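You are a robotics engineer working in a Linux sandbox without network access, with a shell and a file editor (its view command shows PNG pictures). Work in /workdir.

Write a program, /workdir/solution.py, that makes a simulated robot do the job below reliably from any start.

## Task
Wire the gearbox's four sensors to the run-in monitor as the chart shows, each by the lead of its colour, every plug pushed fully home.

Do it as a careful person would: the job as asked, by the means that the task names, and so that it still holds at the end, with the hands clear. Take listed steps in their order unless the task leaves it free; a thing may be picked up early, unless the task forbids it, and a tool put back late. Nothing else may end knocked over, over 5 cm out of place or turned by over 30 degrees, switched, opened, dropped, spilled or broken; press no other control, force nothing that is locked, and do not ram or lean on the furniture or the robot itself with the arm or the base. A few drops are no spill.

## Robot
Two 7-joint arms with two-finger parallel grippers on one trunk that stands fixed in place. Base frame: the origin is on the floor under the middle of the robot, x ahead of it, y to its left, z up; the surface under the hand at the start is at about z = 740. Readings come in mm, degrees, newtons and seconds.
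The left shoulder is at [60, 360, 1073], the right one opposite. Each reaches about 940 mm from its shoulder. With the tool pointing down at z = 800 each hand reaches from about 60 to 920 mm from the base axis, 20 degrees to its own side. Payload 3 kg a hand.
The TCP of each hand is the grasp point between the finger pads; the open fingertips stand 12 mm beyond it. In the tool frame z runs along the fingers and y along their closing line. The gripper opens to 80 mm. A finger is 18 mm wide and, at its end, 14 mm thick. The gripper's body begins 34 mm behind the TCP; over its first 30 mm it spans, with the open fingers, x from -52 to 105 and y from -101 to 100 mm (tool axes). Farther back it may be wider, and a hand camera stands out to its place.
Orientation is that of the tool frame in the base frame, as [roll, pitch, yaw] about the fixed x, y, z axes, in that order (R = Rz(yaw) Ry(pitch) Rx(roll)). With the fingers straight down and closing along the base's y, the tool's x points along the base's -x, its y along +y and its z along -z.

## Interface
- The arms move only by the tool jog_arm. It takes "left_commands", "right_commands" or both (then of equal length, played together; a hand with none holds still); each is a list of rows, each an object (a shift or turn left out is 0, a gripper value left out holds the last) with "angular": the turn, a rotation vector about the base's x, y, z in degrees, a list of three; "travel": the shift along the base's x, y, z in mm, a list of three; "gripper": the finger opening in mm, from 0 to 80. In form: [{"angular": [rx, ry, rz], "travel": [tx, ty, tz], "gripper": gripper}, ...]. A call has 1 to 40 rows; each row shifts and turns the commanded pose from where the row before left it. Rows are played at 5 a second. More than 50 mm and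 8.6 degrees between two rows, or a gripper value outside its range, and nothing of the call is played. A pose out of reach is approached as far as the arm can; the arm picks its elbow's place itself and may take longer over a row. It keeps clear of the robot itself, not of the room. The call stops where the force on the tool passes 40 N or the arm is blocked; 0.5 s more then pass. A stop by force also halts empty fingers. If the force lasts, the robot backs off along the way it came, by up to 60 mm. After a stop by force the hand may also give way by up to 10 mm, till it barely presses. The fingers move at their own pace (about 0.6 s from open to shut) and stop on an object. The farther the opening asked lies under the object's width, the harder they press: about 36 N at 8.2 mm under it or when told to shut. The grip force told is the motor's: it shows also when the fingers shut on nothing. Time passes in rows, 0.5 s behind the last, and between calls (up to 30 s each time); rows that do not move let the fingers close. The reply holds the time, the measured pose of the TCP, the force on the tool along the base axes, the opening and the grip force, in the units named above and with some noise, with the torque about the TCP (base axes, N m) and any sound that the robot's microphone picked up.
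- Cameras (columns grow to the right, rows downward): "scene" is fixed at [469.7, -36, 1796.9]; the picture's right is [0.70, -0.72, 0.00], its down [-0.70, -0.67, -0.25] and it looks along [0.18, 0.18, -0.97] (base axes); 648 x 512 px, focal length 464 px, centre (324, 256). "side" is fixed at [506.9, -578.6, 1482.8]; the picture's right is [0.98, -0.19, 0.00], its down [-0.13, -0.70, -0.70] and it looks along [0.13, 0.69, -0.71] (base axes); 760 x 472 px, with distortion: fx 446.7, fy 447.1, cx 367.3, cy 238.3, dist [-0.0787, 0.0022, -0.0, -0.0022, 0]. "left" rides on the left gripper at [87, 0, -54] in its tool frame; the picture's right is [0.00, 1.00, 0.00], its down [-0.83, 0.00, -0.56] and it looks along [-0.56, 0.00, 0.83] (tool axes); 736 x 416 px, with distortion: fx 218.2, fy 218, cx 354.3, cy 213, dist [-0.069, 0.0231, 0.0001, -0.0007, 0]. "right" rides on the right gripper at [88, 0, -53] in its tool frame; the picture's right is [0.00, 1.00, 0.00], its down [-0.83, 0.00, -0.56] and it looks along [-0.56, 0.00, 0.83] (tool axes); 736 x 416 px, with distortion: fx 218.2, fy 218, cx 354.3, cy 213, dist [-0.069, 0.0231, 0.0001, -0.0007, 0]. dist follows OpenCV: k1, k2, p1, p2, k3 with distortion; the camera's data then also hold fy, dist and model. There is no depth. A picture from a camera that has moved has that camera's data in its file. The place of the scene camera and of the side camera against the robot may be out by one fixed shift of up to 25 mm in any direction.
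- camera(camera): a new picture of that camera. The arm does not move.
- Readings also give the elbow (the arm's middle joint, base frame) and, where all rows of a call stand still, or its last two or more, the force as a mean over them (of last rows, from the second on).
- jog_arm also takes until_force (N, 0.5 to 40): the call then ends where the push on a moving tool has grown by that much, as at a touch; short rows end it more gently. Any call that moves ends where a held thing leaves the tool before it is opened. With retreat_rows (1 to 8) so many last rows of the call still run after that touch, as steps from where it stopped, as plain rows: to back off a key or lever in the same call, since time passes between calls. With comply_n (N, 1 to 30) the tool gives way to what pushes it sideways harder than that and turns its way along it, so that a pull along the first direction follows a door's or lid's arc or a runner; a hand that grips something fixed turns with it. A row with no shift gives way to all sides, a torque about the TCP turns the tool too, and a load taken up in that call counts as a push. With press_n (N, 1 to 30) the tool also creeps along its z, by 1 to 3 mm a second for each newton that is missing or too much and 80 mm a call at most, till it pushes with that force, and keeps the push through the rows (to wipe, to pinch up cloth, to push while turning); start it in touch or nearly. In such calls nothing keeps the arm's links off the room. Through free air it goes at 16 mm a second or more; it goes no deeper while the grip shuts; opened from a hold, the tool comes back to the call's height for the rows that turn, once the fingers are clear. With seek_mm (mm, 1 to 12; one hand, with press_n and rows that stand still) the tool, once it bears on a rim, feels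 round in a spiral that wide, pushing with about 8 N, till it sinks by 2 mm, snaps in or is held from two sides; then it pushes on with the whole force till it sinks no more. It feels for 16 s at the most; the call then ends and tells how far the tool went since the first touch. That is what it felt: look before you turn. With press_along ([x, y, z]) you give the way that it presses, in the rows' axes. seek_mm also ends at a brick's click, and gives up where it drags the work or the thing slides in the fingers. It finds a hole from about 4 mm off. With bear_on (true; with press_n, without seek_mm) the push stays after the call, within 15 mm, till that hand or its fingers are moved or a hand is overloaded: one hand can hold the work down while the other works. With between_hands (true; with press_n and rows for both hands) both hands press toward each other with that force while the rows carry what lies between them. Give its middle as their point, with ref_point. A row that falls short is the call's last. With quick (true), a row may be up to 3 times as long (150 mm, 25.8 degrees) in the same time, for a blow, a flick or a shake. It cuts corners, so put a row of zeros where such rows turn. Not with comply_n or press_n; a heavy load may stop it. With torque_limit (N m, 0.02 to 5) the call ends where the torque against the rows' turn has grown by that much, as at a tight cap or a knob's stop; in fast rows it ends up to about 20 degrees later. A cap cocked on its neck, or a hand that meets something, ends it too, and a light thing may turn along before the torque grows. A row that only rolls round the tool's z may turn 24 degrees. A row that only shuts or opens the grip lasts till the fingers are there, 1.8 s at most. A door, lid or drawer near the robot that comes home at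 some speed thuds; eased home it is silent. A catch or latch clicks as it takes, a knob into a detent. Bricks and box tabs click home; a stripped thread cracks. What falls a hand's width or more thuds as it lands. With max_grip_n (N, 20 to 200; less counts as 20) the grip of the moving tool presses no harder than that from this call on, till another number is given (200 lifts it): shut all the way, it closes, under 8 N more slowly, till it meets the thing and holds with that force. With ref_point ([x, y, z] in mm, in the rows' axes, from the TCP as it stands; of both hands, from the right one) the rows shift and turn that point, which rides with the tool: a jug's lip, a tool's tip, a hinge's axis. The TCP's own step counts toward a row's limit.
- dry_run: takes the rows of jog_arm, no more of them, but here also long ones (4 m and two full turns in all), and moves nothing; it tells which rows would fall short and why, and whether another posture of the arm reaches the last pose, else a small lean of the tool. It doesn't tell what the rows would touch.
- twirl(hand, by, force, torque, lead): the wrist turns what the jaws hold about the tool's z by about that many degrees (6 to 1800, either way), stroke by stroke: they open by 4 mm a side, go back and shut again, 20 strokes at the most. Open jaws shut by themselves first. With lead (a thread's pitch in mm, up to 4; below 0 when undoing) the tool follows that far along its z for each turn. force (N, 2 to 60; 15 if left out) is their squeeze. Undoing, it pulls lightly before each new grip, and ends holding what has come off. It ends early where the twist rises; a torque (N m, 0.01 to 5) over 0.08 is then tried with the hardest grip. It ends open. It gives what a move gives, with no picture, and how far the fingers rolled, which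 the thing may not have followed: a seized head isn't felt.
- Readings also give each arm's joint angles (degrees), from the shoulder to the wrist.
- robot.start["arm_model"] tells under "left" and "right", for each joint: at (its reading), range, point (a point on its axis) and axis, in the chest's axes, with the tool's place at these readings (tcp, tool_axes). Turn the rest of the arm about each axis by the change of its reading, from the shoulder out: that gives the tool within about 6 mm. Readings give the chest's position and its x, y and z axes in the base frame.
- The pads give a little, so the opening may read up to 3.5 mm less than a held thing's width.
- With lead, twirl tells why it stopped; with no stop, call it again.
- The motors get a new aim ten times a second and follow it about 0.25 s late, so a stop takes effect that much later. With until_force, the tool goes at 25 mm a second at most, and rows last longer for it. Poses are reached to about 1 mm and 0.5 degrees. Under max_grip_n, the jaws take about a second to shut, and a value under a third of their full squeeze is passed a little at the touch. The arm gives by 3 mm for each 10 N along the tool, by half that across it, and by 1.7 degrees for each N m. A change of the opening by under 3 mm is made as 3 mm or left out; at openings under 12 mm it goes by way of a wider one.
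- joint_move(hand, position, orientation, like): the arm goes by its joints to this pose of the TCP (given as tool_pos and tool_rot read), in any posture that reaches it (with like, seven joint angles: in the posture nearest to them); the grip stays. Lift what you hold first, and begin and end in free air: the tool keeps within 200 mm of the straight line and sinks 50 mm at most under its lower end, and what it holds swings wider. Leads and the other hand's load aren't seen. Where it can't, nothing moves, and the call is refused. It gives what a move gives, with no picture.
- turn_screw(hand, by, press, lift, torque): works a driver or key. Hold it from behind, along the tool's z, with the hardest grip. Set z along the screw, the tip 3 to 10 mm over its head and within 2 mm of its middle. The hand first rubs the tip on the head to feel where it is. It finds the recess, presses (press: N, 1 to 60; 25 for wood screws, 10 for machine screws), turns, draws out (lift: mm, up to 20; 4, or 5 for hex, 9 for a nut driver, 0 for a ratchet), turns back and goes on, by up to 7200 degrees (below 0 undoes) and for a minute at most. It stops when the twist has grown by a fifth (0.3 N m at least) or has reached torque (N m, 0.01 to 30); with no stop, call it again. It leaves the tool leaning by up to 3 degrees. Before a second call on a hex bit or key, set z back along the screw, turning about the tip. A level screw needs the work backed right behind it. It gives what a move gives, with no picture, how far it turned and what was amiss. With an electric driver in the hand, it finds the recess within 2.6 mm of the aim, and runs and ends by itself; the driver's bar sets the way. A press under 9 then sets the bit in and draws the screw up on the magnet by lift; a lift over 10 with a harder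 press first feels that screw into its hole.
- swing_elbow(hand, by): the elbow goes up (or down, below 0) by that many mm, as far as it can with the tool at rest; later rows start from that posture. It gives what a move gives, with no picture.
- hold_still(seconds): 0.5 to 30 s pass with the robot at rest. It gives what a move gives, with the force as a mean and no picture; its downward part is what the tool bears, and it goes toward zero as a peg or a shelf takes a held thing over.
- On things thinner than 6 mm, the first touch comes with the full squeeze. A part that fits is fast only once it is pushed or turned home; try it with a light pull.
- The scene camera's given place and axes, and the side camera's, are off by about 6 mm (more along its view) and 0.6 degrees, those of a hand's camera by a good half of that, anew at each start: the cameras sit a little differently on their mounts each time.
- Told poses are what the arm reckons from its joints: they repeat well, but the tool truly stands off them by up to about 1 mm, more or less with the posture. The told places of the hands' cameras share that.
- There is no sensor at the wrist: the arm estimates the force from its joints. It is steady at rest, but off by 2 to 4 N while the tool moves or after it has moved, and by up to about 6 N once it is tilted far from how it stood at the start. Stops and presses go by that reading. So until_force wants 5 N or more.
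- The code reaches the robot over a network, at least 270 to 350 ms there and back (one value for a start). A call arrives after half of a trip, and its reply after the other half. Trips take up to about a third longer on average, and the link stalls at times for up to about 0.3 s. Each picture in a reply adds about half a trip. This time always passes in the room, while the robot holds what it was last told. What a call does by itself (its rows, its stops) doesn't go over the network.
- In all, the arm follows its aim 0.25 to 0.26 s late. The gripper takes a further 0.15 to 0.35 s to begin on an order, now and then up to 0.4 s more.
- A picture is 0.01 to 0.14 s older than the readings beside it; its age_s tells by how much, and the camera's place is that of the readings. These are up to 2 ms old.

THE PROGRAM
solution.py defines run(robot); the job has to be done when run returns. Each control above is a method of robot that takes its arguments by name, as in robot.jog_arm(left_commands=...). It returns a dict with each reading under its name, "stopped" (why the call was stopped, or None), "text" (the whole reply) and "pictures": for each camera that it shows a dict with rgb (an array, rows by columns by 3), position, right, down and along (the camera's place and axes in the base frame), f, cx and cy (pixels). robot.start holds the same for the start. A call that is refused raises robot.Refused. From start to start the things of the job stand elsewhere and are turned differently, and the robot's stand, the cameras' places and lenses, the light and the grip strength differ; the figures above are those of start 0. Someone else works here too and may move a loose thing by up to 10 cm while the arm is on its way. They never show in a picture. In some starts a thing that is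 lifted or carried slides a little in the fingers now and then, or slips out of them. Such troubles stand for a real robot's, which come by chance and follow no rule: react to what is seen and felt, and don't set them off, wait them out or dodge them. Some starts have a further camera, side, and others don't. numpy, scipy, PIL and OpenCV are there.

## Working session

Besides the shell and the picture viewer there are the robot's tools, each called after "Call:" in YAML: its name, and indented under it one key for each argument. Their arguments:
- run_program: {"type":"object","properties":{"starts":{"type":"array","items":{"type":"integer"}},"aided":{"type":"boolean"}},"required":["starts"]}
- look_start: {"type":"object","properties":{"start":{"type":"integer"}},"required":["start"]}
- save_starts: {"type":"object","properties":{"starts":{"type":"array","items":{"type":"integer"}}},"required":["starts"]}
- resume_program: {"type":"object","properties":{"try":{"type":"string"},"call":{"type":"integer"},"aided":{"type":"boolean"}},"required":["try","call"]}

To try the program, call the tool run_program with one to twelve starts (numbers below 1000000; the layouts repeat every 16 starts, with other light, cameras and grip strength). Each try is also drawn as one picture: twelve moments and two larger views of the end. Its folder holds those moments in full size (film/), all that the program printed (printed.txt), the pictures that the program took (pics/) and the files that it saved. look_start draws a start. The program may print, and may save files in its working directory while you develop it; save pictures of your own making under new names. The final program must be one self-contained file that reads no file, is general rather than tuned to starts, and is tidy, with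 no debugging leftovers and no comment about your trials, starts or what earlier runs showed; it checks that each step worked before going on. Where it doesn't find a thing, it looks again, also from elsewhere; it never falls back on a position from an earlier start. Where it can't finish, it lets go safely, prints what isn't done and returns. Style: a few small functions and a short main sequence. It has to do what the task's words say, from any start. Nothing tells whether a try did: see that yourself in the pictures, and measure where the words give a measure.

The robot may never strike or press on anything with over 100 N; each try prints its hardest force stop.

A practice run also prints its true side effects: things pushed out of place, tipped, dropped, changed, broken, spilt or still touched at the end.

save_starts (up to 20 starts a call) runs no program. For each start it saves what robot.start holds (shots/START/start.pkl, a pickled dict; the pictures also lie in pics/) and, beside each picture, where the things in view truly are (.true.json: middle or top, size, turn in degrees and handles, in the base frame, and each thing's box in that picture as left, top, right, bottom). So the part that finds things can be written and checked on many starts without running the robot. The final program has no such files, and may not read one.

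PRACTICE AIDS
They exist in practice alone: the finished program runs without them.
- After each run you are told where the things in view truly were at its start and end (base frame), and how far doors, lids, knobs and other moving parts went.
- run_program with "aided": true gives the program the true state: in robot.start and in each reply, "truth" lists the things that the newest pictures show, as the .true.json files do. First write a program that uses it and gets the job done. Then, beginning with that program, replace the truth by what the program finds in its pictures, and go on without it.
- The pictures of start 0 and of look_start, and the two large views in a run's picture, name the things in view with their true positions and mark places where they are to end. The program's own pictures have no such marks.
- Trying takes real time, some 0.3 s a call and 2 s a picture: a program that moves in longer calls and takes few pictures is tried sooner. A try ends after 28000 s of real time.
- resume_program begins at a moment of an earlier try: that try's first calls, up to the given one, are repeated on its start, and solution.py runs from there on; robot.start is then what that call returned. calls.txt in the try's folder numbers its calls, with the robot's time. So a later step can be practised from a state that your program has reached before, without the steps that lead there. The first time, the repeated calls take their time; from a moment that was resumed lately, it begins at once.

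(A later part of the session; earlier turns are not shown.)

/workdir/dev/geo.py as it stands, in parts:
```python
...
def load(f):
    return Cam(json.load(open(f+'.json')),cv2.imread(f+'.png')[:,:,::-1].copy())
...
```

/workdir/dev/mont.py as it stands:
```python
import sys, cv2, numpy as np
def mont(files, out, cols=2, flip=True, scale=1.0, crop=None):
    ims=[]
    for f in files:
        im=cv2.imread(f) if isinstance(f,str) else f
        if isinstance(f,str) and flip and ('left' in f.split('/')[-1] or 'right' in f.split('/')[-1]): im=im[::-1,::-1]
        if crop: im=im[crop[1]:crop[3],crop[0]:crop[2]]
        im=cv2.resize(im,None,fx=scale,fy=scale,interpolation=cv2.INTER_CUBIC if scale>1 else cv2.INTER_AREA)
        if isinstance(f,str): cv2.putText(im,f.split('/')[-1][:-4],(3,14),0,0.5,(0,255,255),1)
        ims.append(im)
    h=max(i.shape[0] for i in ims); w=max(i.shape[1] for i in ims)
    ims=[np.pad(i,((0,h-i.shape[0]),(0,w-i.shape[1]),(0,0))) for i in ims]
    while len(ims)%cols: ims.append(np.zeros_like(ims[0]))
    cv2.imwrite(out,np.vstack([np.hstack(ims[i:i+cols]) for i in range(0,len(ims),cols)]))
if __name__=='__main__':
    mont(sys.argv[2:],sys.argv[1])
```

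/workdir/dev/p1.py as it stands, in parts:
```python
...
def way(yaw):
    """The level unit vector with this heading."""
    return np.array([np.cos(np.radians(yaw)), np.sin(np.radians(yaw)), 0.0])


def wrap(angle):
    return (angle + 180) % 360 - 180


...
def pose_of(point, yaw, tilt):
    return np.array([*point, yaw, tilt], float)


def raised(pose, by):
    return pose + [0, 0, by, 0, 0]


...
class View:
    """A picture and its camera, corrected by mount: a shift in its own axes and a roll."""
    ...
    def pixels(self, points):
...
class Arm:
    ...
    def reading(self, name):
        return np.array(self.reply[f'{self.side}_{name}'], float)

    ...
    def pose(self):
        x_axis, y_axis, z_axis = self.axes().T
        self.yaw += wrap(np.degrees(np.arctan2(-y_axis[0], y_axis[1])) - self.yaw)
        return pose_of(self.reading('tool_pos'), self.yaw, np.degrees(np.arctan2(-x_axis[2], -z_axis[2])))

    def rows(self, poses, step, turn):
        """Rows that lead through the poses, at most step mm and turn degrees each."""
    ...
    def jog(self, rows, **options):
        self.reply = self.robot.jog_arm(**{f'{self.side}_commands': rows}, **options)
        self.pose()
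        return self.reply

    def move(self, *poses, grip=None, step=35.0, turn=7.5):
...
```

Call:
run_program:
  starts: [16,17,18,19,20,21,22,23]
  aided: true

```text
start 16: the program ran to its end; ended at 81 s after 50 calls; force stops 0; side effects: none; picture: runs/010_start16/film.png
truly, at the start (base frame, mm): red lead middle [574.0, 76.0, 743.0]; red plug middle [614.0, 358.0, 747.0], turned -8.0 degrees; red plug middle [535.0, -205.0, 747.0], turned -8.0 degrees; blue lead middle [611.0, 174.0, 743.0]; blue plug middle [647.0, 457.0, 747.0], turned -7.0 degrees; blue plug middle [576.0, -108.0, 747.0], turned -7.0 degrees; yellow lead middle [493.0, 22.0, 743.0]; yellow plug middle [535.0, 304.0, 747.0], turned -8.0 degrees; yellow plug middle [451.0, -259.0, 747.0], turned -8.0 degrees; green lead middle [463.0, 125.0, 743.0]; green plug middle [496.0, 408.0, 747.0], turned -6.0 degrees; green plug middle [430.0, -158.0, 747.0], turned -6.0 degrees
truly, at the end (base frame, mm): red lead middle [574.0, 76.0, 743.0]; red plug middle [614.0, 358.0, 747.0], turned -8.0 degrees; red plug middle [535.0, -205.0, 747.0], turned -8.0 degrees; blue lead middle [611.0, 174.0, 743.0]; blue plug middle [647.0, 457.0, 747.0], turned -7.0 degrees; blue plug middle [576.0, -108.0, 747.0], turned -7.0 degrees; yellow lead middle [493.0, 22.0, 743.0]; yellow plug middle [535.0, 304.0, 747.0], turned -8.0 degrees; yellow plug middle [451.0, -259.0, 747.0], turned -8.0 degrees; green lead middle [463.0, 125.0, 743.0]; green plug middle [496.0, 408.0, 747.0], turned -6.0 degrees; green plug middle [430.0, -158.0, 747.0], turned -6.0 degrees
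left [ 0.23 -0.05  2.31  0.23] [684.6 298.6 740. ] -0.41
right [-0.01  3.11 -0.77  0.43] [684.4 -10.8 740.5] -0.14

start 17: the program ran to its end; ended at 79 s after 50 calls; force stops 0; side effects: none; picture: runs/010_start17/film.png
truly, at the start (base frame, mm): red lead middle [645.0, 79.0, 743.0]; red plug middle [588.0, 357.0, 747.0], turned 19.0 degrees; red plug middle [671.0, -205.0, 747.0], turned 5.0 degrees; blue lead middle [608.0, 146.0, 743.0]; blue plug middle [641.0, 429.0, 747.0], turned -1.0 degrees; blue plug middle [574.0, -136.0, 747.0], turned -6.0 degrees; yellow lead middle [502.0, 7.0, 743.0]; yellow plug middle [526.0, 291.0, 747.0], turned -4.0 degrees; yellow plug middle [477.0, -277.0, 747.0], turned -5.0 degrees; green lead middle [489.0, 99.0, 743.0]; green plug middle [508.0, 384.0, 747.0], turned -3.0 degrees; green plug middle [469.0, -184.0, 747.0], turned -4.0 degrees
truly, at the end (base frame, mm): red lead middle [645.0, 79.0, 743.0]; red plug middle [588.0, 357.0, 747.0], turned 19.0 degrees; red plug middle [671.0, -205.0, 747.0], turned 5.0 degrees; blue lead middle [608.0, 146.0, 743.0]; blue plug middle [641.0, 429.0, 747.0], turned -1.0 degrees; blue plug middle [574.0, -136.0, 747.0], turned -6.0 degrees; yellow lead middle [502.0, 7.0, 743.0]; yellow plug middle [526.0, 291.0, 747.0], turned -4.0 degrees; yellow plug middle [477.0, -277.0, 747.0], turned -5.0 degrees; green lead middle [489.0, 99.0, 743.0]; green plug middle [508.0, 384.0, 747.0], turned -3.0 degrees; green plug middle [469.0, -184.0, 747.0], turned -4.0 degrees
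left [  3.81   1.33 -12.47   0.09] [684.7 249.9 739.8] 0.21
right [ 0.47 -3.84  4.41 -0.01] [685.2 -60.2 739.7] -0.39

start 18: the program ran to its end; ended at 85 s after 50 calls; force stops 0; side effects: none; picture: runs/010_start18/film.png
truly, at the start (base frame, mm): red lead middle [558.0, -93.0, 743.0]; red plug middle [555.0, 189.0, 747.0], turned -1.0 degrees; red plug middle [560.0, -376.0, 747.0], turned 1.0 degrees; blue lead middle [619.0, -8.0, 743.0]; blue plug middle [603.0, 276.0, 747.0], turned 4.0 degrees; blue plug middle [634.0, -293.0, 747.0], turned 4.0 degrees; yellow lead middle [567.0, 86.0, 743.0]; yellow plug middle [597.0, 366.0, 747.0], turned -5.0 degrees; yellow plug middle [528.0, -191.0, 747.0], turned 0.0 degrees; green lead middle [453.0, -119.0, 743.0]; green plug middle [445.0, 166.0, 747.0], turned 2.0 degrees; green plug middle [462.0, -403.0, 747.0], turned 2.0 degrees
truly, at the end (base frame, mm): red lead middle [558.0, -93.0, 743.0]; red plug middle [555.0, 189.0, 747.0], turned -1.0 degrees; red plug middle [560.0, -376.0, 747.0], turned 1.0 degrees; blue lead middle [619.0, -8.0, 743.0]; blue plug middle [603.0, 276.0, 747.0], turned 4.0 degrees; blue plug middle [634.0, -293.0, 747.0], turned 4.0 degrees; yellow lead middle [567.0, 86.0, 743.0]; yellow plug middle [597.0, 366.0, 747.0], turned -5.0 degrees; yellow plug middle [528.0, -191.0, 747.0], turned 0.0 degrees; green lead middle [453.0, -119.0, 743.0]; green plug middle [445.0, 166.0, 747.0], turned 2.0 degrees; green plug middle [462.0, -403.0, 747.0], turned 2.0 degrees
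left [ 3.12 -3.36 -7.36  0.04] [684.2 148.4 740.2] -0.16
right [-0.89 -0.93  4.72 -0.16] [ 685.5 -159.3  740.5] 0.0

start 19: the program ran to its end; ended at 85 s after 50 calls; force stops 0; side effects: none; picture: runs/010_start19/film.png
truly, at the start (base frame, mm): red lead middle [662.0, -1.0, 743.0]; red plug middle [657.0, 284.0, 747.0], turned 2.0 degrees; red plug middle [668.0, -285.0, 747.0], turned 1.0 degrees; blue lead middle [564.0, 0.0, 743.0]; blue plug middle [608.0, 281.0, 747.0], turned -8.0 degrees; blue plug middle [521.0, -281.0, 747.0], turned -8.0 degrees; yellow lead middle [514.0, 6.0, 743.0]; yellow plug middle [622.0, 261.0, 748.0], turned -43.0 degrees; yellow plug middle [455.0, -272.0, 747.0], turned -11.0 degrees; green lead middle [558.0, 181.0, 743.0]; green plug middle [581.0, 465.0, 747.0], turned -4.0 degrees; green plug middle [535.0, -103.0, 747.0], turned -4.0 degrees
truly, at the end (base frame, mm): red lead middle [662.0, -1.0, 743.0]; red plug middle [657.0, 284.0, 747.0], turned 2.0 degrees; red plug middle [668.0, -285.0, 747.0], turned 1.0 degrees; blue lead middle [564.0, 0.0, 743.0]; blue plug middle [608.0, 281.0, 747.0], turned -8.0 degrees; blue plug middle [521.0, -281.0, 747.0], turned -8.0 degrees; yellow lead middle [514.0, 6.0, 743.0]; yellow plug middle [622.0, 261.0, 748.0], turned -43.0 degrees; yellow plug middle [455.0, -272.0, 747.0], turned -11.0 degrees; green lead middle [558.0, 181.0, 743.0]; green plug middle [581.0, 465.0, 747.0], turned -4.0 degrees; green plug middle [535.0, -103.0, 747.0], turned -4.0 degrees
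left [-2.94  0.18  3.85 -0.17] [734.2 249.6 739.8] 0.25
right [ 0.82 -0.03 -7.55 -0.01] [734.7 -60.6 739.6] 0.17

start 20: the program ran to its end; ended at 60 s after 41 calls; force stops 0; side effects: none; picture: runs/010_start20/film.png
truly, at the start (base frame, mm): red lead middle [480.0, -106.0, 743.0]; red plug middle [450.0, 177.0, 747.0], turned 6.0 degrees; red plug middle [509.0, -389.0, 747.0], turned 6.0 degrees; blue lead middle [561.0, -22.0, 743.0]; blue plug middle [521.0, 246.0, 747.0], turned -6.0 degrees; blue plug middle [544.0, -285.0, 747.0], turned -24.0 degrees; yellow lead middle [547.0, 101.0, 743.0]; yellow plug middle [581.0, 383.0, 747.0], turned -7.0 degrees; yellow plug middle [508.0, -181.0, 747.0], turned -7.0 degrees; green lead middle [428.0, -7.0, 743.0]; green plug middle [425.0, 278.0, 747.0], turned 1.0 degrees; green plug middle [431.0, -291.0, 747.0], turned 1.0 degrees
truly, at the end (base frame, mm): red lead middle [480.0, -106.0, 743.0]; red plug middle [450.0, 177.0, 747.0], turned 6.0 degrees; red plug middle [509.0, -389.0, 747.0], turned 6.0 degrees; blue lead middle [561.0, -22.0, 743.0]; blue plug middle [521.0, 246.0, 747.0], turned -6.0 degrees; blue plug middle [544.0, -285.0, 747.0], turned -24.0 degrees; yellow lead middle [547.0, 101.0, 743.0]; yellow plug middle [581.0, 383.0, 747.0], turned -7.0 degrees; yellow plug middle [508.0, -181.0, 747.0], turned -7.0 degrees; green lead middle [428.0, -7.0, 743.0]; green plug middle [425.0, 278.0, 747.0], turned 1.0 degrees; green plug middle [431.0, -291.0, 747.0], turned 1.0 degrees
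left [ 1.56 -0.63  3.55 -0.51] [634.8 149.3 739.8] -0.28
right [-1.89  1.66 -0.68 -0.05] [ 635.1 -161.7  739.5] -0.02

start 21: the program ran to its end; ended at 76 s after 46 calls; force stops 0; side effects: none; picture: runs/010_start21/film.png
truly, at the start (base frame, mm): red lead middle [680.0, 25.0, 743.0]; red plug middle [664.0, 309.0, 747.0], turned 3.0 degrees; red plug middle [694.0, -259.0, 747.0], turned 3.0 degrees; blue lead middle [633.0, 37.0, 743.0]; blue plug middle [629.0, 319.0, 747.0], turned -1.0 degrees; blue plug middle [632.0, -246.0, 747.0], turned 0.0 degrees; yellow lead middle [584.0, 35.0, 743.0]; yellow plug middle [577.0, 320.0, 747.0], turned 2.0 degrees; yellow plug middle [591.0, -250.0, 747.0], turned 2.0 degrees; green lead middle [647.0, 182.0, 744.0]; green plug middle [680.0, 460.0, 747.0], turned -9.0 degrees; green plug middle [602.0, -95.0, 747.0], turned -7.0 degrees
truly, at the end (base frame, mm): red lead middle [680.0, 25.0, 743.0]; red plug middle [664.0, 309.0, 747.0], turned 3.0 degrees; red plug middle [694.0, -259.0, 747.0], turned 3.0 degrees; blue lead middle [633.0, 37.0, 743.0]; blue plug middle [629.0, 319.0, 747.0], turned -1.0 degrees; blue plug middle [632.0, -246.0, 747.0], turned 0.0 degrees; yellow lead middle [584.0, 35.0, 743.0]; yellow plug middle [577.0, 320.0, 747.0], turned 2.0 degrees; yellow plug middle [591.0, -250.0, 747.0], turned 2.0 degrees; green lead middle [647.0, 182.0, 744.0]; green plug middle [680.0, 460.0, 747.0], turned -9.0 degrees; green plug middle [602.0, -95.0, 747.0], turned -7.0 degrees
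left [-1.75 -2.12 -0.75 -0.29] [734.5 249.5 739.8] 0.08
right [-1.65 -1.59 -5.15  0.29] [734.8 -60.2 740.3] 0.73

start 22: the program ran to its end; ended at 76 s after 46 calls; force stops 0; side effects: none; picture: runs/010_start22/film.png
truly, at the start (base frame, mm): red lead middle [719.0, -28.0, 743.0]; red plug middle [741.0, 255.0, 747.0], turned 2.0 degrees; red plug middle [693.0, -310.0, 747.0], turned 4.0 degrees; blue lead middle [688.0, 66.0, 743.0]; blue plug middle [716.0, 348.0, 747.0], turned -6.0 degrees; blue plug middle [673.0, -218.0, 747.0], turned -2.0 degrees; yellow lead middle [690.0, 69.0, 744.0]; yellow plug middle [654.0, 347.0, 747.0], turned 4.0 degrees; yellow plug middle [735.0, -210.0, 747.0], turned 9.0 degrees; green lead middle [711.0, 195.0, 743.0]; green plug middle [658.0, 469.0, 747.0], turned 11.0 degrees; green plug middle [762.0, -77.0, 747.0], turned -11.0 degrees
truly, at the end (base frame, mm): red lead middle [719.0, -28.0, 743.0]; red plug middle [741.0, 255.0, 747.0], turned 2.0 degrees; red plug middle [693.0, -310.0, 747.0], turned 4.0 degrees; blue lead middle [688.0, 66.0, 743.0]; blue plug middle [716.0, 348.0, 747.0], turned -6.0 degrees; blue plug middle [673.0, -218.0, 747.0], turned -2.0 degrees; yellow lead middle [690.0, 69.0, 744.0]; yellow plug middle [654.0, 347.0, 747.0], turned 4.0 degrees; yellow plug middle [735.0, -210.0, 747.0], turned 9.0 degrees; green lead middle [711.0, 195.0, 743.0]; green plug middle [658.0, 469.0, 747.0], turned 11.0 degrees; green plug middle [762.0, -77.0, 747.0], turned -11.0 degrees
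left [-1.45  1.89  3.8   0.18] [784.4 249.8 739.7] 0.17
right [ 2.96 -2.09  1.77 -0.47] [785.1 -59.9 740.1] -0.43

start 23: the program ran to its end; ended at 105 s after 62 calls; force stops 0; side effects: none; picture: runs/010_start23/film.png
truly, at the start (base frame, mm): red lead middle [774.0, 85.0, 743.0]; red plug middle [752.0, 369.0, 747.0], turned 5.0 degrees; red plug middle [795.0, -199.0, 747.0], turned 5.0 degrees; blue lead middle [683.0, 98.0, 743.0]; blue plug middle [725.0, 376.0, 747.0], turned -10.0 degrees; blue plug middle [663.0, -185.0, 747.0], turned -5.0 degrees; yellow lead middle [694.0, 253.0, 743.0]; yellow plug middle [632.0, 530.0, 747.0], turned 13.0 degrees; yellow plug middle [757.0, -25.0, 747.0], turned 13.0 degrees; green lead middle [552.0, 232.0, 743.0]; green plug middle [495.0, 511.0, 747.0], turned 12.0 degrees; green plug middle [610.0, -46.0, 747.0], turned 12.0 degrees
truly, at the end (base frame, mm): red lead middle [774.0, 85.0, 743.0]; red plug middle [752.0, 369.0, 747.0], turned 5.0 degrees; red plug middle [795.0, -199.0, 747.0], turned 5.0 degrees; blue lead middle [683.0, 98.0, 743.0]; blue plug middle [725.0, 376.0, 747.0], turned -10.0 degrees; blue plug middle [663.0, -185.0, 747.0], turned -5.0 degrees; yellow lead middle [694.0, 253.0, 743.0]; yellow plug middle [632.0, 530.0, 747.0], turned 13.0 degrees; yellow plug middle [757.0, -25.0, 747.0], turned 13.0 degrees; green lead middle [552.0, 232.0, 743.0]; green plug middle [495.0, 511.0, 747.0], turned 12.0 degrees
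left [ 0.56 -8.42 -0.43 -0.09] [784.6 350.3 739.3] 0.13
right [-2.81  1.78 -3.32  0.18] [784.4  40.6 740.9] 0.39
```

Call:
run_program:
  starts: [24,25,26,27,28,29,30,31]
  aided: true

```text
start 24: the program ran to its end; ended at 51 s after 38 calls; force stops 0; side effects: none; picture: runs/011_start24/film.png
truly, at the start (base frame, mm): red lead middle [548.0, -101.0, 743.0]; red plug middle [503.0, 178.0, 747.0], turned 7.0 degrees; red plug middle [603.0, -379.0, 747.0], turned 10.0 degrees; blue lead middle [524.0, 45.0, 743.0]; blue plug middle [536.0, 326.0, 747.0], turned -3.0 degrees; blue plug middle [512.0, -232.0, 747.0], turned 13.0 degrees; yellow lead middle [345.0, -82.0, 743.0]; yellow plug middle [310.0, 190.0, 747.0], turned -5.0 degrees; yellow plug middle [402.0, -355.0, 747.0], turned 8.0 degrees; green lead middle [331.0, -14.0, 743.0]; green plug middle [352.0, 270.0, 747.0], turned -4.0 degrees; green plug middle [304.0, -297.0, 747.0], turned -5.0 degrees
truly, at the end (base frame, mm): red lead middle [548.0, -101.0, 743.0]; red plug middle [503.0, 178.0, 747.0], turned 7.0 degrees; red plug middle [603.0, -379.0, 747.0], turned 10.0 degrees; blue lead middle [524.0, 45.0, 743.0]; blue plug middle [536.0, 326.0, 747.0], turned -3.0 degrees; blue plug middle [512.0, -232.0, 747.0], turned 13.0 degrees; yellow lead middle [345.0, -82.0, 743.0]; yellow plug middle [310.0, 190.0, 747.0], turned -5.0 degrees; yellow plug middle [402.0, -355.0, 747.0], turned 8.0 degrees; green lead middle [331.0, -14.0, 743.0]; green plug middle [352.0, 270.0, 747.0], turned -4.0 degrees; green plug middle [304.0, -297.0, 747.0], turned -5.0 degrees
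left [ 2.85  2.2   2.57 -0.02] [584.1 149.8 739.6] -0.3
right [-2.62 -3.57 -4.58 -0.13] [ 585.2 -160.7  740.4] -0.26

start 25: the program ran to its end; ended at 76 s after 50 calls; force stops 0; side effects: none; picture: runs/011_start25/film.png
truly, at the start (base frame, mm): red lead middle [657.0, 106.0, 743.0]; red plug middle [642.0, 390.0, 747.0], turned 4.0 degrees; red plug middle [672.0, -179.0, 747.0], turned 4.0 degrees; blue lead middle [607.0, 39.0, 743.0]; blue plug middle [599.0, 323.0, 747.0], turned 2.0 degrees; blue plug middle [615.0, -246.0, 747.0], turned 2.0 degrees; yellow lead middle [456.0, -27.0, 743.0]; yellow plug middle [508.0, 253.0, 747.0], turned -10.0 degrees; yellow plug middle [404.0, -307.0, 747.0], turned -10.0 degrees; green lead middle [533.0, 207.0, 743.0]; green plug middle [562.0, 490.0, 747.0], turned -5.0 degrees; green plug middle [505.0, -76.0, 747.0], turned -5.0 degrees
truly, at the end (base frame, mm): red lead middle [657.0, 106.0, 743.0]; red plug middle [642.0, 390.0, 747.0], turned 4.0 degrees; red plug middle [672.0, -179.0, 747.0], turned 4.0 degrees; blue lead middle [607.0, 39.0, 743.0]; blue plug middle [599.0, 323.0, 747.0], turned 2.0 degrees; blue plug middle [615.0, -246.0, 747.0], turned 2.0 degrees; yellow lead middle [456.0, -27.0, 743.0]; yellow plug middle [508.0, 253.0, 747.0], turned -10.0 degrees; yellow plug middle [404.0, -307.0, 747.0], turned -10.0 degrees; green lead middle [533.0, 207.0, 743.0]; green plug middle [562.0, 490.0, 747.0], turned -5.0 degrees; green plug middle [505.0, -76.0, 747.0], turned -5.0 degrees
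left [-1.14 -0.54 -7.55  0.11] [684.7 250.1 740. ] 0.45
right [-2.7  -1.17  0.09  0.12] [685.3 -60.6 739.9] 0.77

start 26: the program ran to its end; ended at 83 s after 50 calls; force stops 0; side effects: none; picture: runs/011_start26/film.png
truly, at the start (base frame, mm): red lead middle [654.0, 83.0, 743.0]; red plug middle [612.0, 364.0, 747.0], turned 9.0 degrees; red plug middle [696.0, -199.0, 747.0], turned 9.0 degrees; blue lead middle [593.0, 207.0, 743.0]; blue plug middle [581.0, 492.0, 747.0], turned 3.0 degrees; blue plug middle [604.0, -77.0, 747.0], turned 3.0 degrees; yellow lead middle [507.0, 17.0, 743.0]; yellow plug middle [520.0, 301.0, 747.0], turned -2.0 degrees; yellow plug middle [495.0, -268.0, 747.0], turned -2.0 degrees; green lead middle [470.0, 115.0, 743.0]; green plug middle [415.0, 394.0, 747.0], turned 12.0 degrees; green plug middle [527.0, -163.0, 747.0], turned 9.0 degrees
truly, at the end (base frame, mm): red lead middle [654.0, 83.0, 743.0]; red plug middle [612.0, 364.0, 747.0], turned 9.0 degrees; red plug middle [696.0, -199.0, 747.0], turned 9.0 degrees; blue lead middle [593.0, 207.0, 743.0]; blue plug middle [581.0, 492.0, 747.0], turned 3.0 degrees; blue plug middle [604.0, -77.0, 747.0], turned 3.0 degrees; yellow lead middle [507.0, 17.0, 743.0]; yellow plug middle [520.0, 301.0, 747.0], turned -2.0 degrees; yellow plug middle [495.0, -268.0, 747.0], turned -2.0 degrees; green lead middle [470.0, 115.0, 743.0]; green plug middle [415.0, 394.0, 747.0], turned 12.0 degrees; green plug middle [527.0, -163.0, 747.0], turned 9.0 degrees
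left [ 1.3  -0.06 -1.87 -0.29] [684.2 300.3 739.2] -0.2
right [-1.92  0.71  1.11  0.13] [684.9 -10.  740.1] 0.35

start 27: the program ran to its end; ended at 68 s after 44 calls; force stops 0; side effects: none; picture: runs/011_start27/film.png
truly, at the start (base frame, mm): red lead middle [581.0, 63.0, 743.0]; red plug middle [583.0, 348.0, 747.0], turned 0.0 degrees; red plug middle [578.0, -221.0, 747.0], turned 0.0 degrees; blue lead middle [480.0, 27.0, 743.0]; blue plug middle [539.0, 303.0, 747.0], turned -7.0 degrees; blue plug middle [439.0, -254.0, 747.0], turned -11.0 degrees; yellow lead middle [495.0, 95.0, 743.0]; yellow plug middle [483.0, 377.0, 747.0], turned 3.0 degrees; yellow plug middle [506.0, -187.0, 747.0], turned 2.0 degrees; green lead middle [361.0, 40.0, 743.0]; green plug middle [365.0, 324.0, 747.0], turned -1.0 degrees; green plug middle [356.0, -245.0, 747.0], turned -1.0 degrees
truly, at the end (base frame, mm): red lead middle [581.0, 63.0, 743.0]; red plug middle [583.0, 348.0, 747.0], turned 0.0 degrees; red plug middle [578.0, -221.0, 747.0], turned 0.0 degrees; blue lead middle [480.0, 27.0, 743.0]; blue plug middle [539.0, 303.0, 747.0], turned -7.0 degrees; blue plug middle [439.0, -254.0, 747.0], turned -11.0 degrees; yellow lead middle [495.0, 95.0, 743.0]; yellow plug middle [483.0, 377.0, 747.0], turned 3.0 degrees; yellow plug middle [506.0, -187.0, 747.0], turned 2.0 degrees; green lead middle [361.0, 40.0, 743.0]; green plug middle [365.0, 324.0, 747.0], turned -1.0 degrees; green plug middle [356.0, -245.0, 747.0], turned -1.0 degrees
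left [ 1.95  1.25 -0.13 -0.31] [634.3 249.6 739.8] -0.54
right [ 1.67 -4.18 -3.33 -0.32] [635.1 -60.  739.8] -0.5

start 28: the program ran to its end; ended at 46 s after 32 calls; force stops 0; side effects: none; picture: runs/011_start28/film.png
truly, at the start (base frame, mm): red lead middle [561.0, 48.0, 743.0]; red plug middle [578.0, 332.0, 747.0], turned -3.0 degrees; red plug middle [542.0, -236.0, 747.0], turned -3.0 degrees; blue lead middle [548.0, 215.0, 743.0]; blue plug middle [581.0, 498.0, 747.0], turned -6.0 degrees; blue plug middle [517.0, -68.0, 747.0], turned -6.0 degrees; yellow lead middle [498.0, 119.0, 743.0]; yellow plug middle [509.0, 403.0, 747.0], turned -2.0 degrees; yellow plug middle [488.0, -166.0, 747.0], turned -2.0 degrees; green lead middle [385.0, 162.0, 743.0]; green plug middle [363.0, 446.0, 747.0], turned 5.0 degrees; green plug middle [406.0, -122.0, 747.0], turned 5.0 degrees
truly, at the end (base frame, mm): red lead middle [561.0, 48.0, 743.0]; red plug middle [578.0, 332.0, 747.0], turned -3.0 degrees; red plug middle [542.0, -236.0, 747.0], turned -3.0 degrees; blue lead middle [548.0, 215.0, 743.0]; blue plug middle [581.0, 498.0, 747.0], turned -6.0 degrees; blue plug middle [517.0, -68.0, 747.0], turned -6.0 degrees; yellow lead middle [498.0, 119.0, 743.0]; yellow plug middle [509.0, 403.0, 747.0], turned -2.0 degrees; yellow plug middle [488.0, -166.0, 747.0], turned -2.0 degrees; green lead middle [385.0, 162.0, 743.0]; green plug middle [363.0, 446.0, 747.0], turned 5.0 degrees; green plug middle [406.0, -122.0, 747.0], turned 5.0 degrees
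left [ 1.31  1.65 -8.84 -0.07] [634.2 300.  739.8] 0.16
right [ 4.98  0.3  -0.53 -0.17] [634.9  -9.3 740.8] -0.3
TROUBLE the left arm fell short of its goal

start 29: the program ran to its end; ended at 59 s after 38 calls; force stops 0; side effects: none; picture: runs/011_start29/film.png
truly, at the start (base frame, mm): red lead middle [576.0, -119.0, 743.0]; red plug middle [550.0, 164.0, 747.0], turned 6.0 degrees; red plug middle [602.0, -403.0, 747.0], turned 6.0 degrees; blue lead middle [677.0, 98.0, 743.0]; blue plug middle [693.0, 383.0, 747.0], turned -6.0 degrees; blue plug middle [664.0, -186.0, 747.0], turned -2.0 degrees; yellow lead middle [634.0, -113.0, 743.0]; yellow plug middle [658.0, 161.0, 747.0], turned -21.0 degrees; yellow plug middle [649.0, -394.0, 747.0], turned 3.0 degrees; green lead middle [605.0, -28.0, 743.0]; green plug middle [605.0, 253.0, 747.0], turned -8.0 degrees; green plug middle [615.0, -311.0, 747.0], turned 1.0 degrees
truly, at the end (base frame, mm): red lead middle [576.0, -119.0, 743.0]; red plug middle [550.0, 164.0, 747.0], turned 6.0 degrees; red plug middle [602.0, -403.0, 747.0], turned 6.0 degrees; blue lead middle [677.0, 98.0, 743.0]; blue plug middle [693.0, 383.0, 747.0], turned -6.0 degrees; blue plug middle [664.0, -186.0, 747.0], turned -2.0 degrees; yellow lead middle [634.0, -113.0, 743.0]; yellow plug middle [658.0, 161.0, 747.0], turned -21.0 degrees; yellow plug middle [649.0, -394.0, 747.0], turned 3.0 degrees; green lead middle [605.0, -28.0, 743.0]; green plug middle [605.0, 253.0, 747.0], turned -8.0 degrees; green plug middle [615.0, -311.0, 747.0], turned 1.0 degrees
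left [0.66 0.94 6.89 0.02] [684.1 149.2 739.4] -0.15
right [ 1.78 -2.73 -6.8   0.03] [ 684.5 -160.5  740.1] -0.08

start 30: the program ran to its end; ended at 84 s after 51 calls; force stops 0; side effects: none; picture: runs/011_start30/film.png
truly, at the start (base frame, mm): red lead middle [701.0, -26.0, 743.0]; red plug middle [738.0, 257.0, 747.0], turned -7.0 degrees; red plug middle [665.0, -308.0, 747.0], turned -7.0 degrees; blue lead middle [609.0, -48.0, 743.0]; blue plug middle [551.0, 220.0, 747.0], turned 38.0 degrees; blue plug middle [575.0, -327.0, 747.0], turned -9.0 degrees; yellow lead middle [664.0, 99.0, 743.0]; yellow plug middle [690.0, 383.0, 747.0], turned -2.0 degrees; yellow plug middle [635.0, -185.0, 747.0], turned -5.0 degrees; green lead middle [597.0, 126.0, 743.0]; green plug middle [624.0, 409.0, 747.0], turned -5.0 degrees; green plug middle [571.0, -158.0, 747.0], turned -5.0 degrees
truly, at the end (base frame, mm): red lead middle [701.0, -26.0, 743.0]; red plug middle [738.0, 257.0, 747.0], turned -7.0 degrees; red plug middle [665.0, -308.0, 747.0], turned -7.0 degrees; blue lead middle [609.0, -48.0, 743.0]; blue plug middle [551.0, 220.0, 747.0], turned 38.0 degrees; blue plug middle [575.0, -327.0, 747.0], turned -9.0 degrees; yellow lead middle [664.0, 99.0, 743.0]; yellow plug middle [690.0, 383.0, 747.0], turned -2.0 degrees; yellow plug middle [635.0, -185.0, 747.0], turned -5.0 degrees; green lead middle [597.0, 126.0, 743.0]; green plug middle [624.0, 409.0, 747.0], turned -5.0 degrees; green plug middle [571.0, -158.0, 747.0], turned -5.0 degrees
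left [ 5.85 -1.1   1.16  0.16] [784.1 199.7 739.5] -0.4
right [-1.86 -0.54  0.33  0.45] [ 784.4 -110.   738.7] 0.79

start 31: the program ran to its end; ended at 67 s after 43 calls; force stops 0; side effects: none; picture: runs/011_start31/film.png
truly, at the start (base frame, mm): red lead middle [582.0, 16.0, 743.0]; red plug middle [583.0, 299.0, 747.0], turned 12.0 degrees; red plug middle [574.0, -268.0, 747.0], turned 0.0 degrees; blue lead middle [504.0, -31.0, 743.0]; blue plug middle [578.0, 222.0, 747.0], turned -32.0 degrees; blue plug middle [502.0, -307.0, 747.0], turned 1.0 degrees; yellow lead middle [498.0, 89.0, 743.0]; yellow plug middle [518.0, 368.0, 747.0], turned -7.0 degrees; yellow plug middle [471.0, -187.0, 747.0], turned 6.0 degrees; green lead middle [417.0, 67.0, 743.0]; green plug middle [412.0, 352.0, 747.0], turned 1.0 degrees; green plug middle [422.0, -218.0, 747.0], turned 1.0 degrees
truly, at the end (base frame, mm): red lead middle [582.0, 16.0, 743.0]; red plug middle [583.0, 299.0, 747.0], turned 12.0 degrees; red plug middle [574.0, -268.0, 747.0], turned 0.0 degrees; blue lead middle [504.0, -31.0, 743.0]; blue plug middle [578.0, 222.0, 747.0], turned -32.0 degrees; blue plug middle [502.0, -307.0, 747.0], turned 1.0 degrees; yellow lead middle [498.0, 89.0, 743.0]; yellow plug middle [518.0, 368.0, 747.0], turned -7.0 degrees; yellow plug middle [471.0, -187.0, 747.0], turned 6.0 degrees; green lead middle [417.0, 67.0, 743.0]; green plug middle [412.0, 352.0, 747.0], turned 1.0 degrees; green plug middle [422.0, -218.0, 747.0], turned 1.0 degrees
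left [-0.32  0.05  4.49 -0.71] [635.  200.3 740.2] -0.15
right [ 0.11  2.55  3.39 -0.23] [ 634.7 -110.1  740.6] 0.17
```

```bash
cd /workdir; tail -6 runs/011_start28/calls.txt | cut -c1-400; python - <<'E'
import pickle,glob,sys,numpy as np,cv2
sys.path.insert(0,'dev')
from mont import mont
ims=[];hv=[]
for s in range(16,32):
    log,u=pickle.load(open(glob.glob(f'runs/01[01]_start{s}/log.pkl')[0],'rb'))
    for l in log:
        im=l['pic']['rgb'][::-1,::-1,::-1].copy()
        if l['tag']=='survey' and (l['side']=='left')==(s%2==0): ims.append(im)
        if l['tag'].startswith('hover'): hv.append(im[150:400,250:500])
mont(ims[:15],'v/a.png',cols=3,scale=.7); mont(hv[:24],'v/b.png',cols=6)
print(len(hv))
E
```

```text
27 39.3 s jog_arm
28 41.5 s jog_arm
29 41.8 s camera
30 42.3 s camera
31 42.7 s dry_run
32 46.1 s jog_arm
43
```

View /workdir/v/a.png

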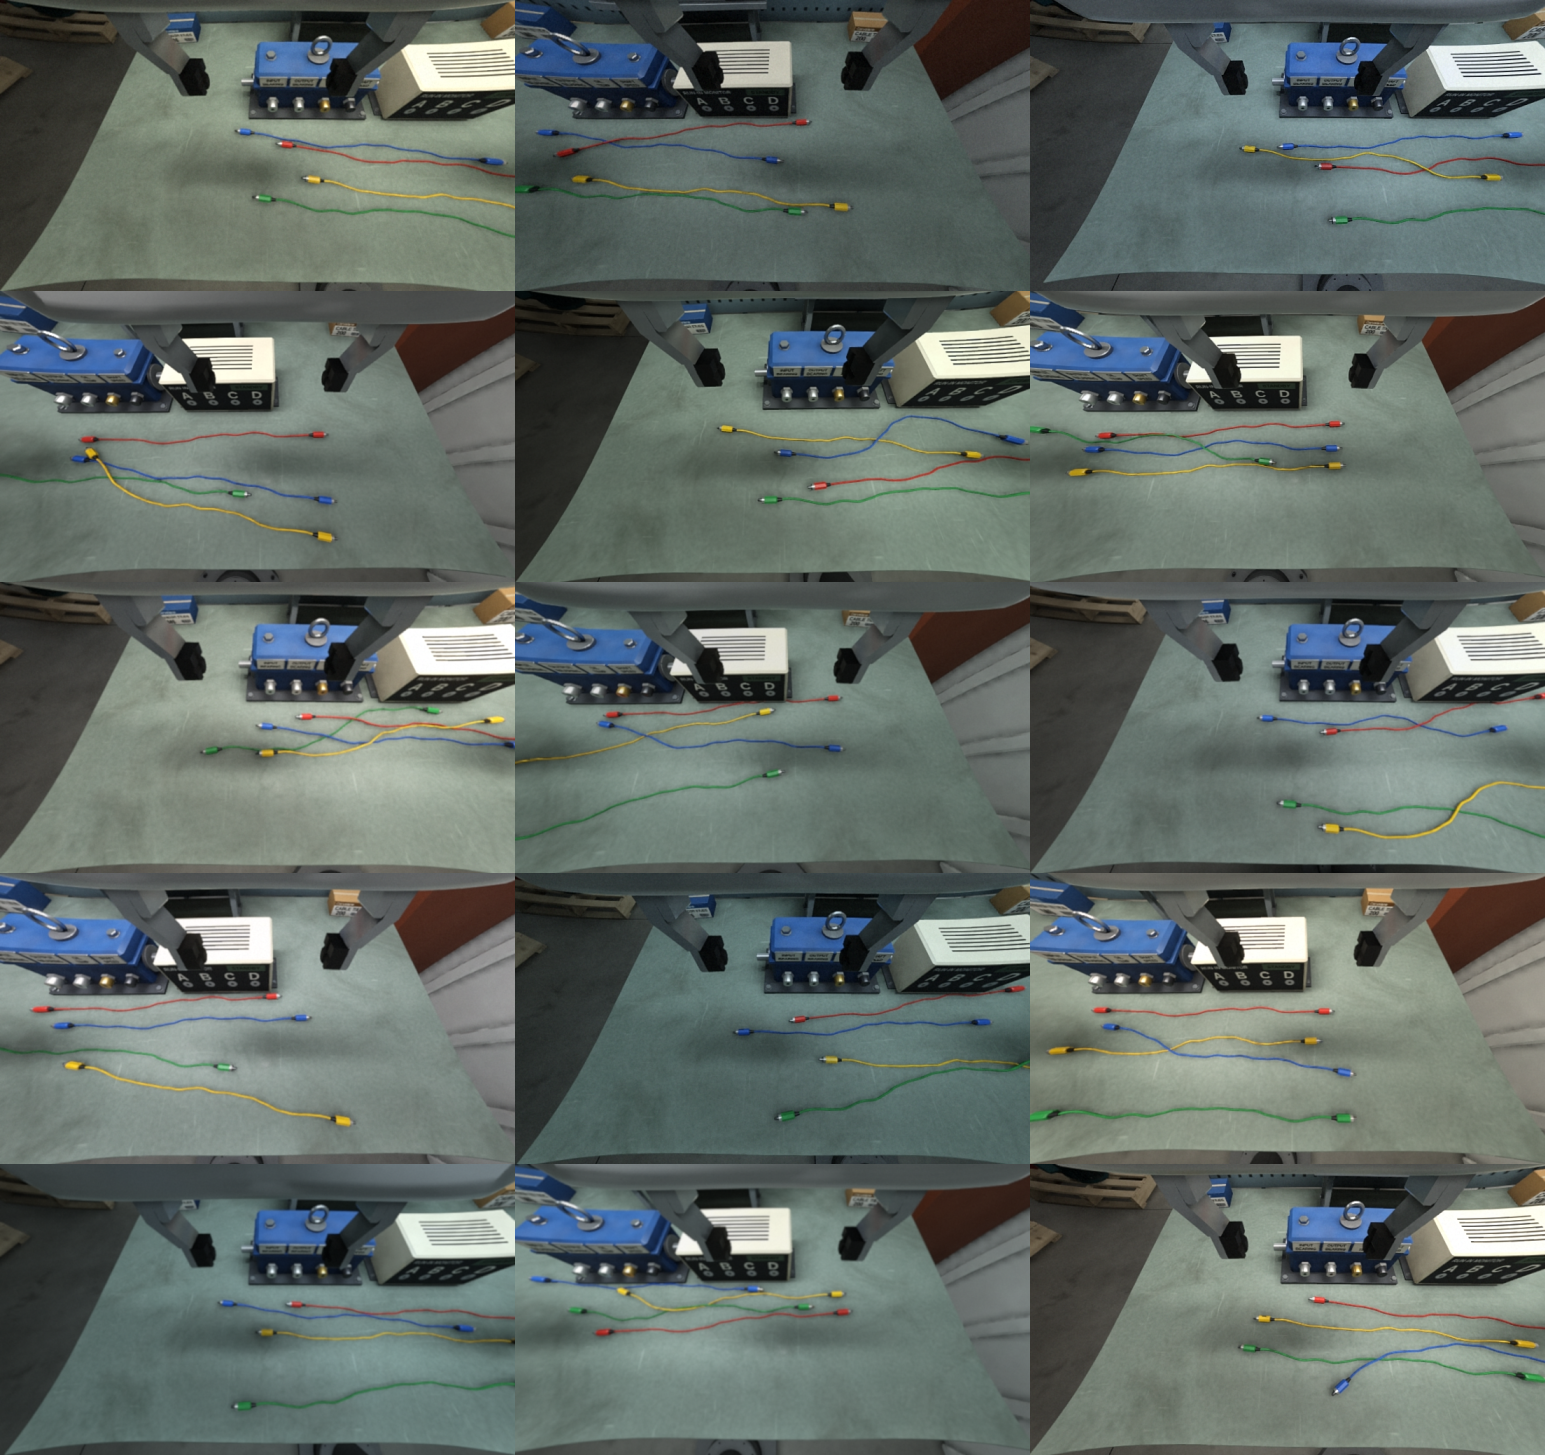

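View /workdir/v/b.png

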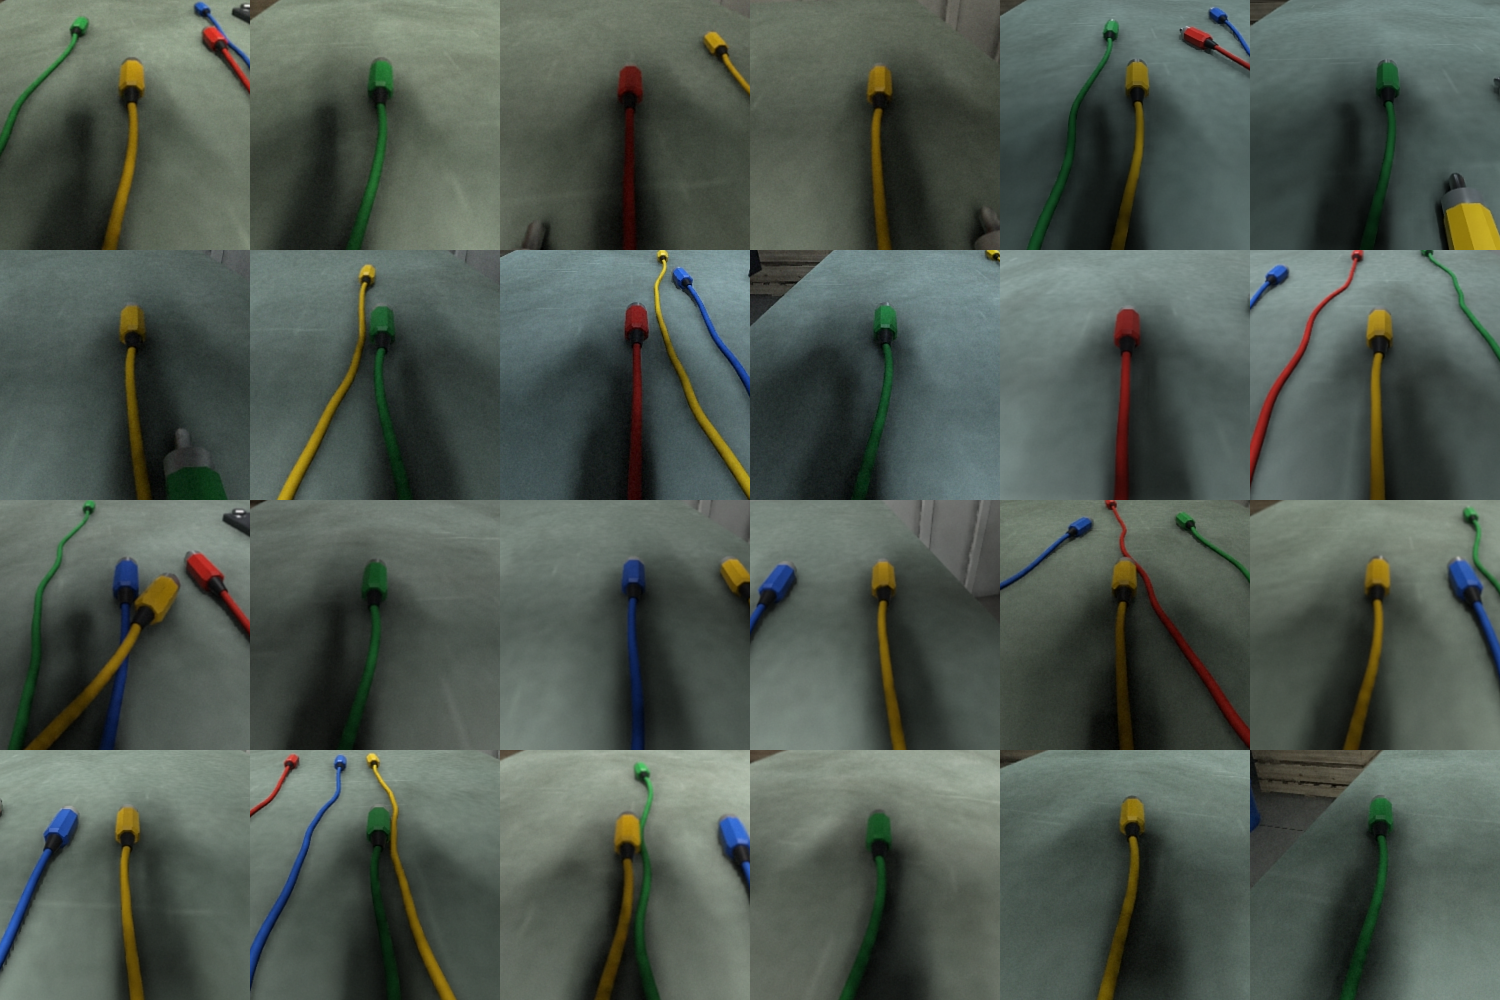

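```bash
cd /workdir; cat dev/p1.py > solution.py; cat >> solution.py <<'E'

def run(robot):
    arm = Arm(robot, 'left')
    print(arm.pose())
    hover = pose_of(np.array([509, 403, 755.7 + 60]) - 11 * way(88), 88, 30)
    print(robot.dry_run(left_commands=arm.rows([raised(hover, 100), hover], 35, 7.5))['text'][:600])
    try: arm.move(raised(hover, 100), hover, grip=26)
    except Trouble as e: print(e)
    print(arm.reply['text'], arm.pose(), hover)
E
cat > dev/t13.py <<'E'
import sys, pickle, glob; sys.path.insert(0,'dev')
from p1 import *
np.set_printoptions(suppress=True,precision=2,linewidth=160)
def logs():
    for s in range(16,32):
        log,u=pickle.load(open(glob.glob(f'runs/01[01]_start{s}/log.pkl')[0],'rb')); yield s,log,u
if __name__=='__main__':
  from collections import defaultdict
  st=defaultdict(list)
  for s,log,u in logs():
    for l in log:
        if l['tag']=='survey' or l['tag'].startswith('hover'):
            v=View(l['pic'],l['mount']); b=np.median(v.rgb[:200,200:540].reshape(-1,3),0)+1
            n=cv2.GaussianBlur(v.rgb,(0,0),.7)/b
            hsv=cv2.cvtColor(n.astype(np.float32),cv2.COLOR_RGB2HSV)
            if l['tag']=='survey':
                bb=hsv[30:150,200:540].reshape(-1,3); st['bench'].append(np.percentile(bb[:,1],[50,90,95]))
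            for t in l['truth']:
                if 'plug' in t['name'] and (l['tag']=='survey' or l['tag'][6:]==t['name']):
                    p=v.pixels(np.array(t['centre'])+[0,0,3])
                    if 10<p[0]<720 and 10<p[1]<300:
                        h=hsv[int(round(p[1])),int(round(p[0]))].copy(); h[0]=(h[0]+30)%360-30
                        st[l['tag'][:3]+t['name']].append(h)
  for k in sorted(st): print(k,len(st[k]),np.percentile(st[k],[2,50,98],axis=0).T.ravel())
E
python dev/t13.py
```

```text
bench 32 [0.01 0.01 0.02 0.01 0.02 0.11 0.02 0.04 0.4 ]
hovblue plug 7 [224.05 225.56 227.13   0.68   0.72   0.77   0.94   1.41   1.82]
hovgreen plug 14 [132.97 134.6  137.47   0.54   0.65   0.69   0.81   1.14   1.55]
hovred plug 4 [0.75 0.99 1.45 0.74 0.78 0.81 1.12 1.61 2.01]
hovyellow plug 18 [38.21 39.74 41.17  0.82  0.85  0.91  1.7   1.97  2.3 ]
surblue plug 55 [221.61 224.18 227.3    0.54   0.66   0.77   1.23   1.55   1.88]
surgreen plug 42 [132.29 134.31 135.89   0.33   0.51   0.64   0.9    1.16   1.35]
surred plug 53 [-1.94  1.21  2.37  0.51  0.71  0.8   1.39  1.75  2.1 ]
suryellow plug 49 [36.01 40.86 44.87  0.55  0.78  0.9   1.35  1.88  2.23]
```

Call:
resume_program:
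  try: "011_start28"
  call: 27

```text
start 28: the program ran to its end; ended at 43 s after 2 calls; force stops 0; side effects: none; picture: runs/012_start28/film.png
truly, at the start (base frame, mm): red lead middle [561.0, 48.0, 743.0]; red plug middle [578.0, 332.0, 747.0], turned -3.0 degrees; red plug middle [542.0, -236.0, 747.0], turned -3.0 degrees; blue lead middle [548.0, 215.0, 743.0]; blue plug middle [581.0, 498.0, 747.0], turned -6.0 degrees; blue plug middle [517.0, -68.0, 747.0], turned -6.0 degrees; yellow lead middle [498.0, 119.0, 743.0]; yellow plug middle [509.0, 403.0, 747.0], turned -2.0 degrees; yellow plug middle [488.0, -166.0, 747.0], turned -2.0 degrees; green lead middle [385.0, 162.0, 743.0]; green plug middle [363.0, 446.0, 747.0], turned 5.0 degrees; green plug middle [406.0, -122.0, 747.0], turned 5.0 degrees
truly, at the end (base frame, mm): red lead middle [561.0, 48.0, 743.0]; red plug middle [578.0, 332.0, 747.0], turned -3.0 degrees; red plug middle [542.0, -236.0, 747.0], turned -3.0 degrees; blue lead middle [548.0, 215.0, 743.0]; blue plug middle [581.0, 498.0, 747.0], turned -6.0 degrees; blue plug middle [517.0, -68.0, 747.0], turned -6.0 degrees; yellow lead middle [498.0, 119.0, 743.0]; yellow plug middle [509.0, 403.0, 747.0], turned -2.0 degrees; yellow plug middle [488.0, -166.0, 747.0], turned -2.0 degrees; green lead middle [385.0, 162.0, 743.0]; green plug middle [363.0, 446.0, 747.0], turned 5.0 degrees; green plug middle [406.0, -122.0, 747.0], turned 5.0 degrees
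[ 5.07600000e+02  3.99200000e+02  1.00930000e+03  2.38650647e-01
 -1.18001572e+01]
left hand would fall short: row 13 (row 13: joint 7 at its end (1 is at the shoulder); short by 6.0 mm and 7.0 degrees; another posture of the arm reaches the last pose)
the left arm fell short of its goal
time: 43.0
left_tool_pos: [509.8, 392.2, 921.9]
left_tool_rot: [179.8, 26.8, -98.4]
left_wrist_force: [-0.2, 1.6, -0.4]
left_torque: [-0.05, 0.1, 0.01]
left_width: 26.4
left_grasp_force: 0.0
left_joint angles: [-126.6, 1.8, 128.5, 145.6, -44.8, 41.9, 119.3]
left_elbow: [137.1, 365.2, 1389.9]
left hand out of reach, approached as far as the arm can: row 13 (row 13: joint 7 at its end (1 is at the shoulder); short by 6.0 mm and 7.0 degrees)
right_tool_pos: [539.9, -9.5, 890.1]
right_tool_rot: [179.9, 19.9, 179.7]
right_wrist_force: [-0.1, -0.1, 0.2]
right_torque: [0.34, -0.08, 0.06]
right_width: 80.0
right_grasp_force: 0.0
right_joint angles: [1.8, 23.3, 34.5, 124.8, -54.7, 29.1, 79.7]
right_elbow: [246.0, -307.9, 1336.0]
left joints allow a turn about the tool's z of: [320.0, 0.0]
chest position: [0.0, -0.1, 1073.1]
chest axes: [[1.0, -0.0001, 0.0], [0.0001, 1.0, 0.0], [0.0, 0.0, 1.0]] [509.8        392.2        921.9         81.6901758   26.80014048] [508.61610554 392.0067009  815.7         88.          30.        ]
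```

```bash
cd /workdir; cat dev/p1.py > solution.py; cat >> solution.py <<'E'

def run(robot):
    np.set_printoptions(suppress=True, precision=1, linewidth=160)
    arm = Arm(robot, 'right')
    def truth(name, near):
        ts = [t for c in ('right',) for t in robot.camera(camera=c)['truth'] if t['name'] == name]
        if not ts or min(np.linalg.norm(np.array(t['centre']) - near) for t in ts) > 150: ts = [t for t in robot.camera(camera='scene')['truth'] if t['name'] == name]
        t = min(ts, key=lambda t: np.linalg.norm(np.array(t['centre']) - near))
        return np.array(t['centre']), t['yaw'] - 90, t.get('tilt')
    c = np.array([451, -259, 747.]); h = -98
    for off, tilt, z in ((20, 30, 755.7), (35, 30, 755.7), (50, 30, 755.7), (62, 30, 755.7), (70, 30, 755.7), (45, 0, 753), (62, 0, 753), (0, 0, 756.5), (45, 0, 756.5)):
        a = np.radians(off); op = min(80, 2 * (11.5 + 9 * np.sin(a)) / np.cos(a))
        back = 11 if off < 30 else 2.5
        tcp = c - back * way(h)
        if off >= 30: tcp = tcp - 3 * np.sin(np.radians(tilt)) / .5 * way(h + off)
        g = pose_of([*tcp[:2], z], h + off, tilt)
        arm.move(raised(g, 60), grip=op); arm.move(g)
        r = arm.jog([{'gripper': 0}, {}])
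        w0 = arm.reading('width'); f0 = arm.reading('wrist_force')
        arm.move(raised(g, 60))
        p, ph, pt = truth('yellow plug', arm.pose()[:3])
        d = p - arm.pose()[:3]; y = arm.pose()[3]
        print(off, tilt, z, 'w', w0, arm.reading('width'), 'f', f0, 'rel', np.array([d @ way(y), d @ way(y + 90), d[2]]), 'head-yaw', round(wrap(ph - y), 1), 'tilt', pt, flush=True)
        back = g.copy(); back[3] = -92 - wrap(ph - y) if abs(wrap(ph - y)) > 10 else -88; back[:2] = 451, -250
        arm.move(raised(back, 60), back); arm.jog([{'gripper': 40 if abs(wrap(ph - y)) < 20 else 70}, {}]); arm.move(raised(back, 60))
        c, h, _ = truth('yellow plug', back[:3]); print('   down', c, h)
E
```

```text
(no output)
```

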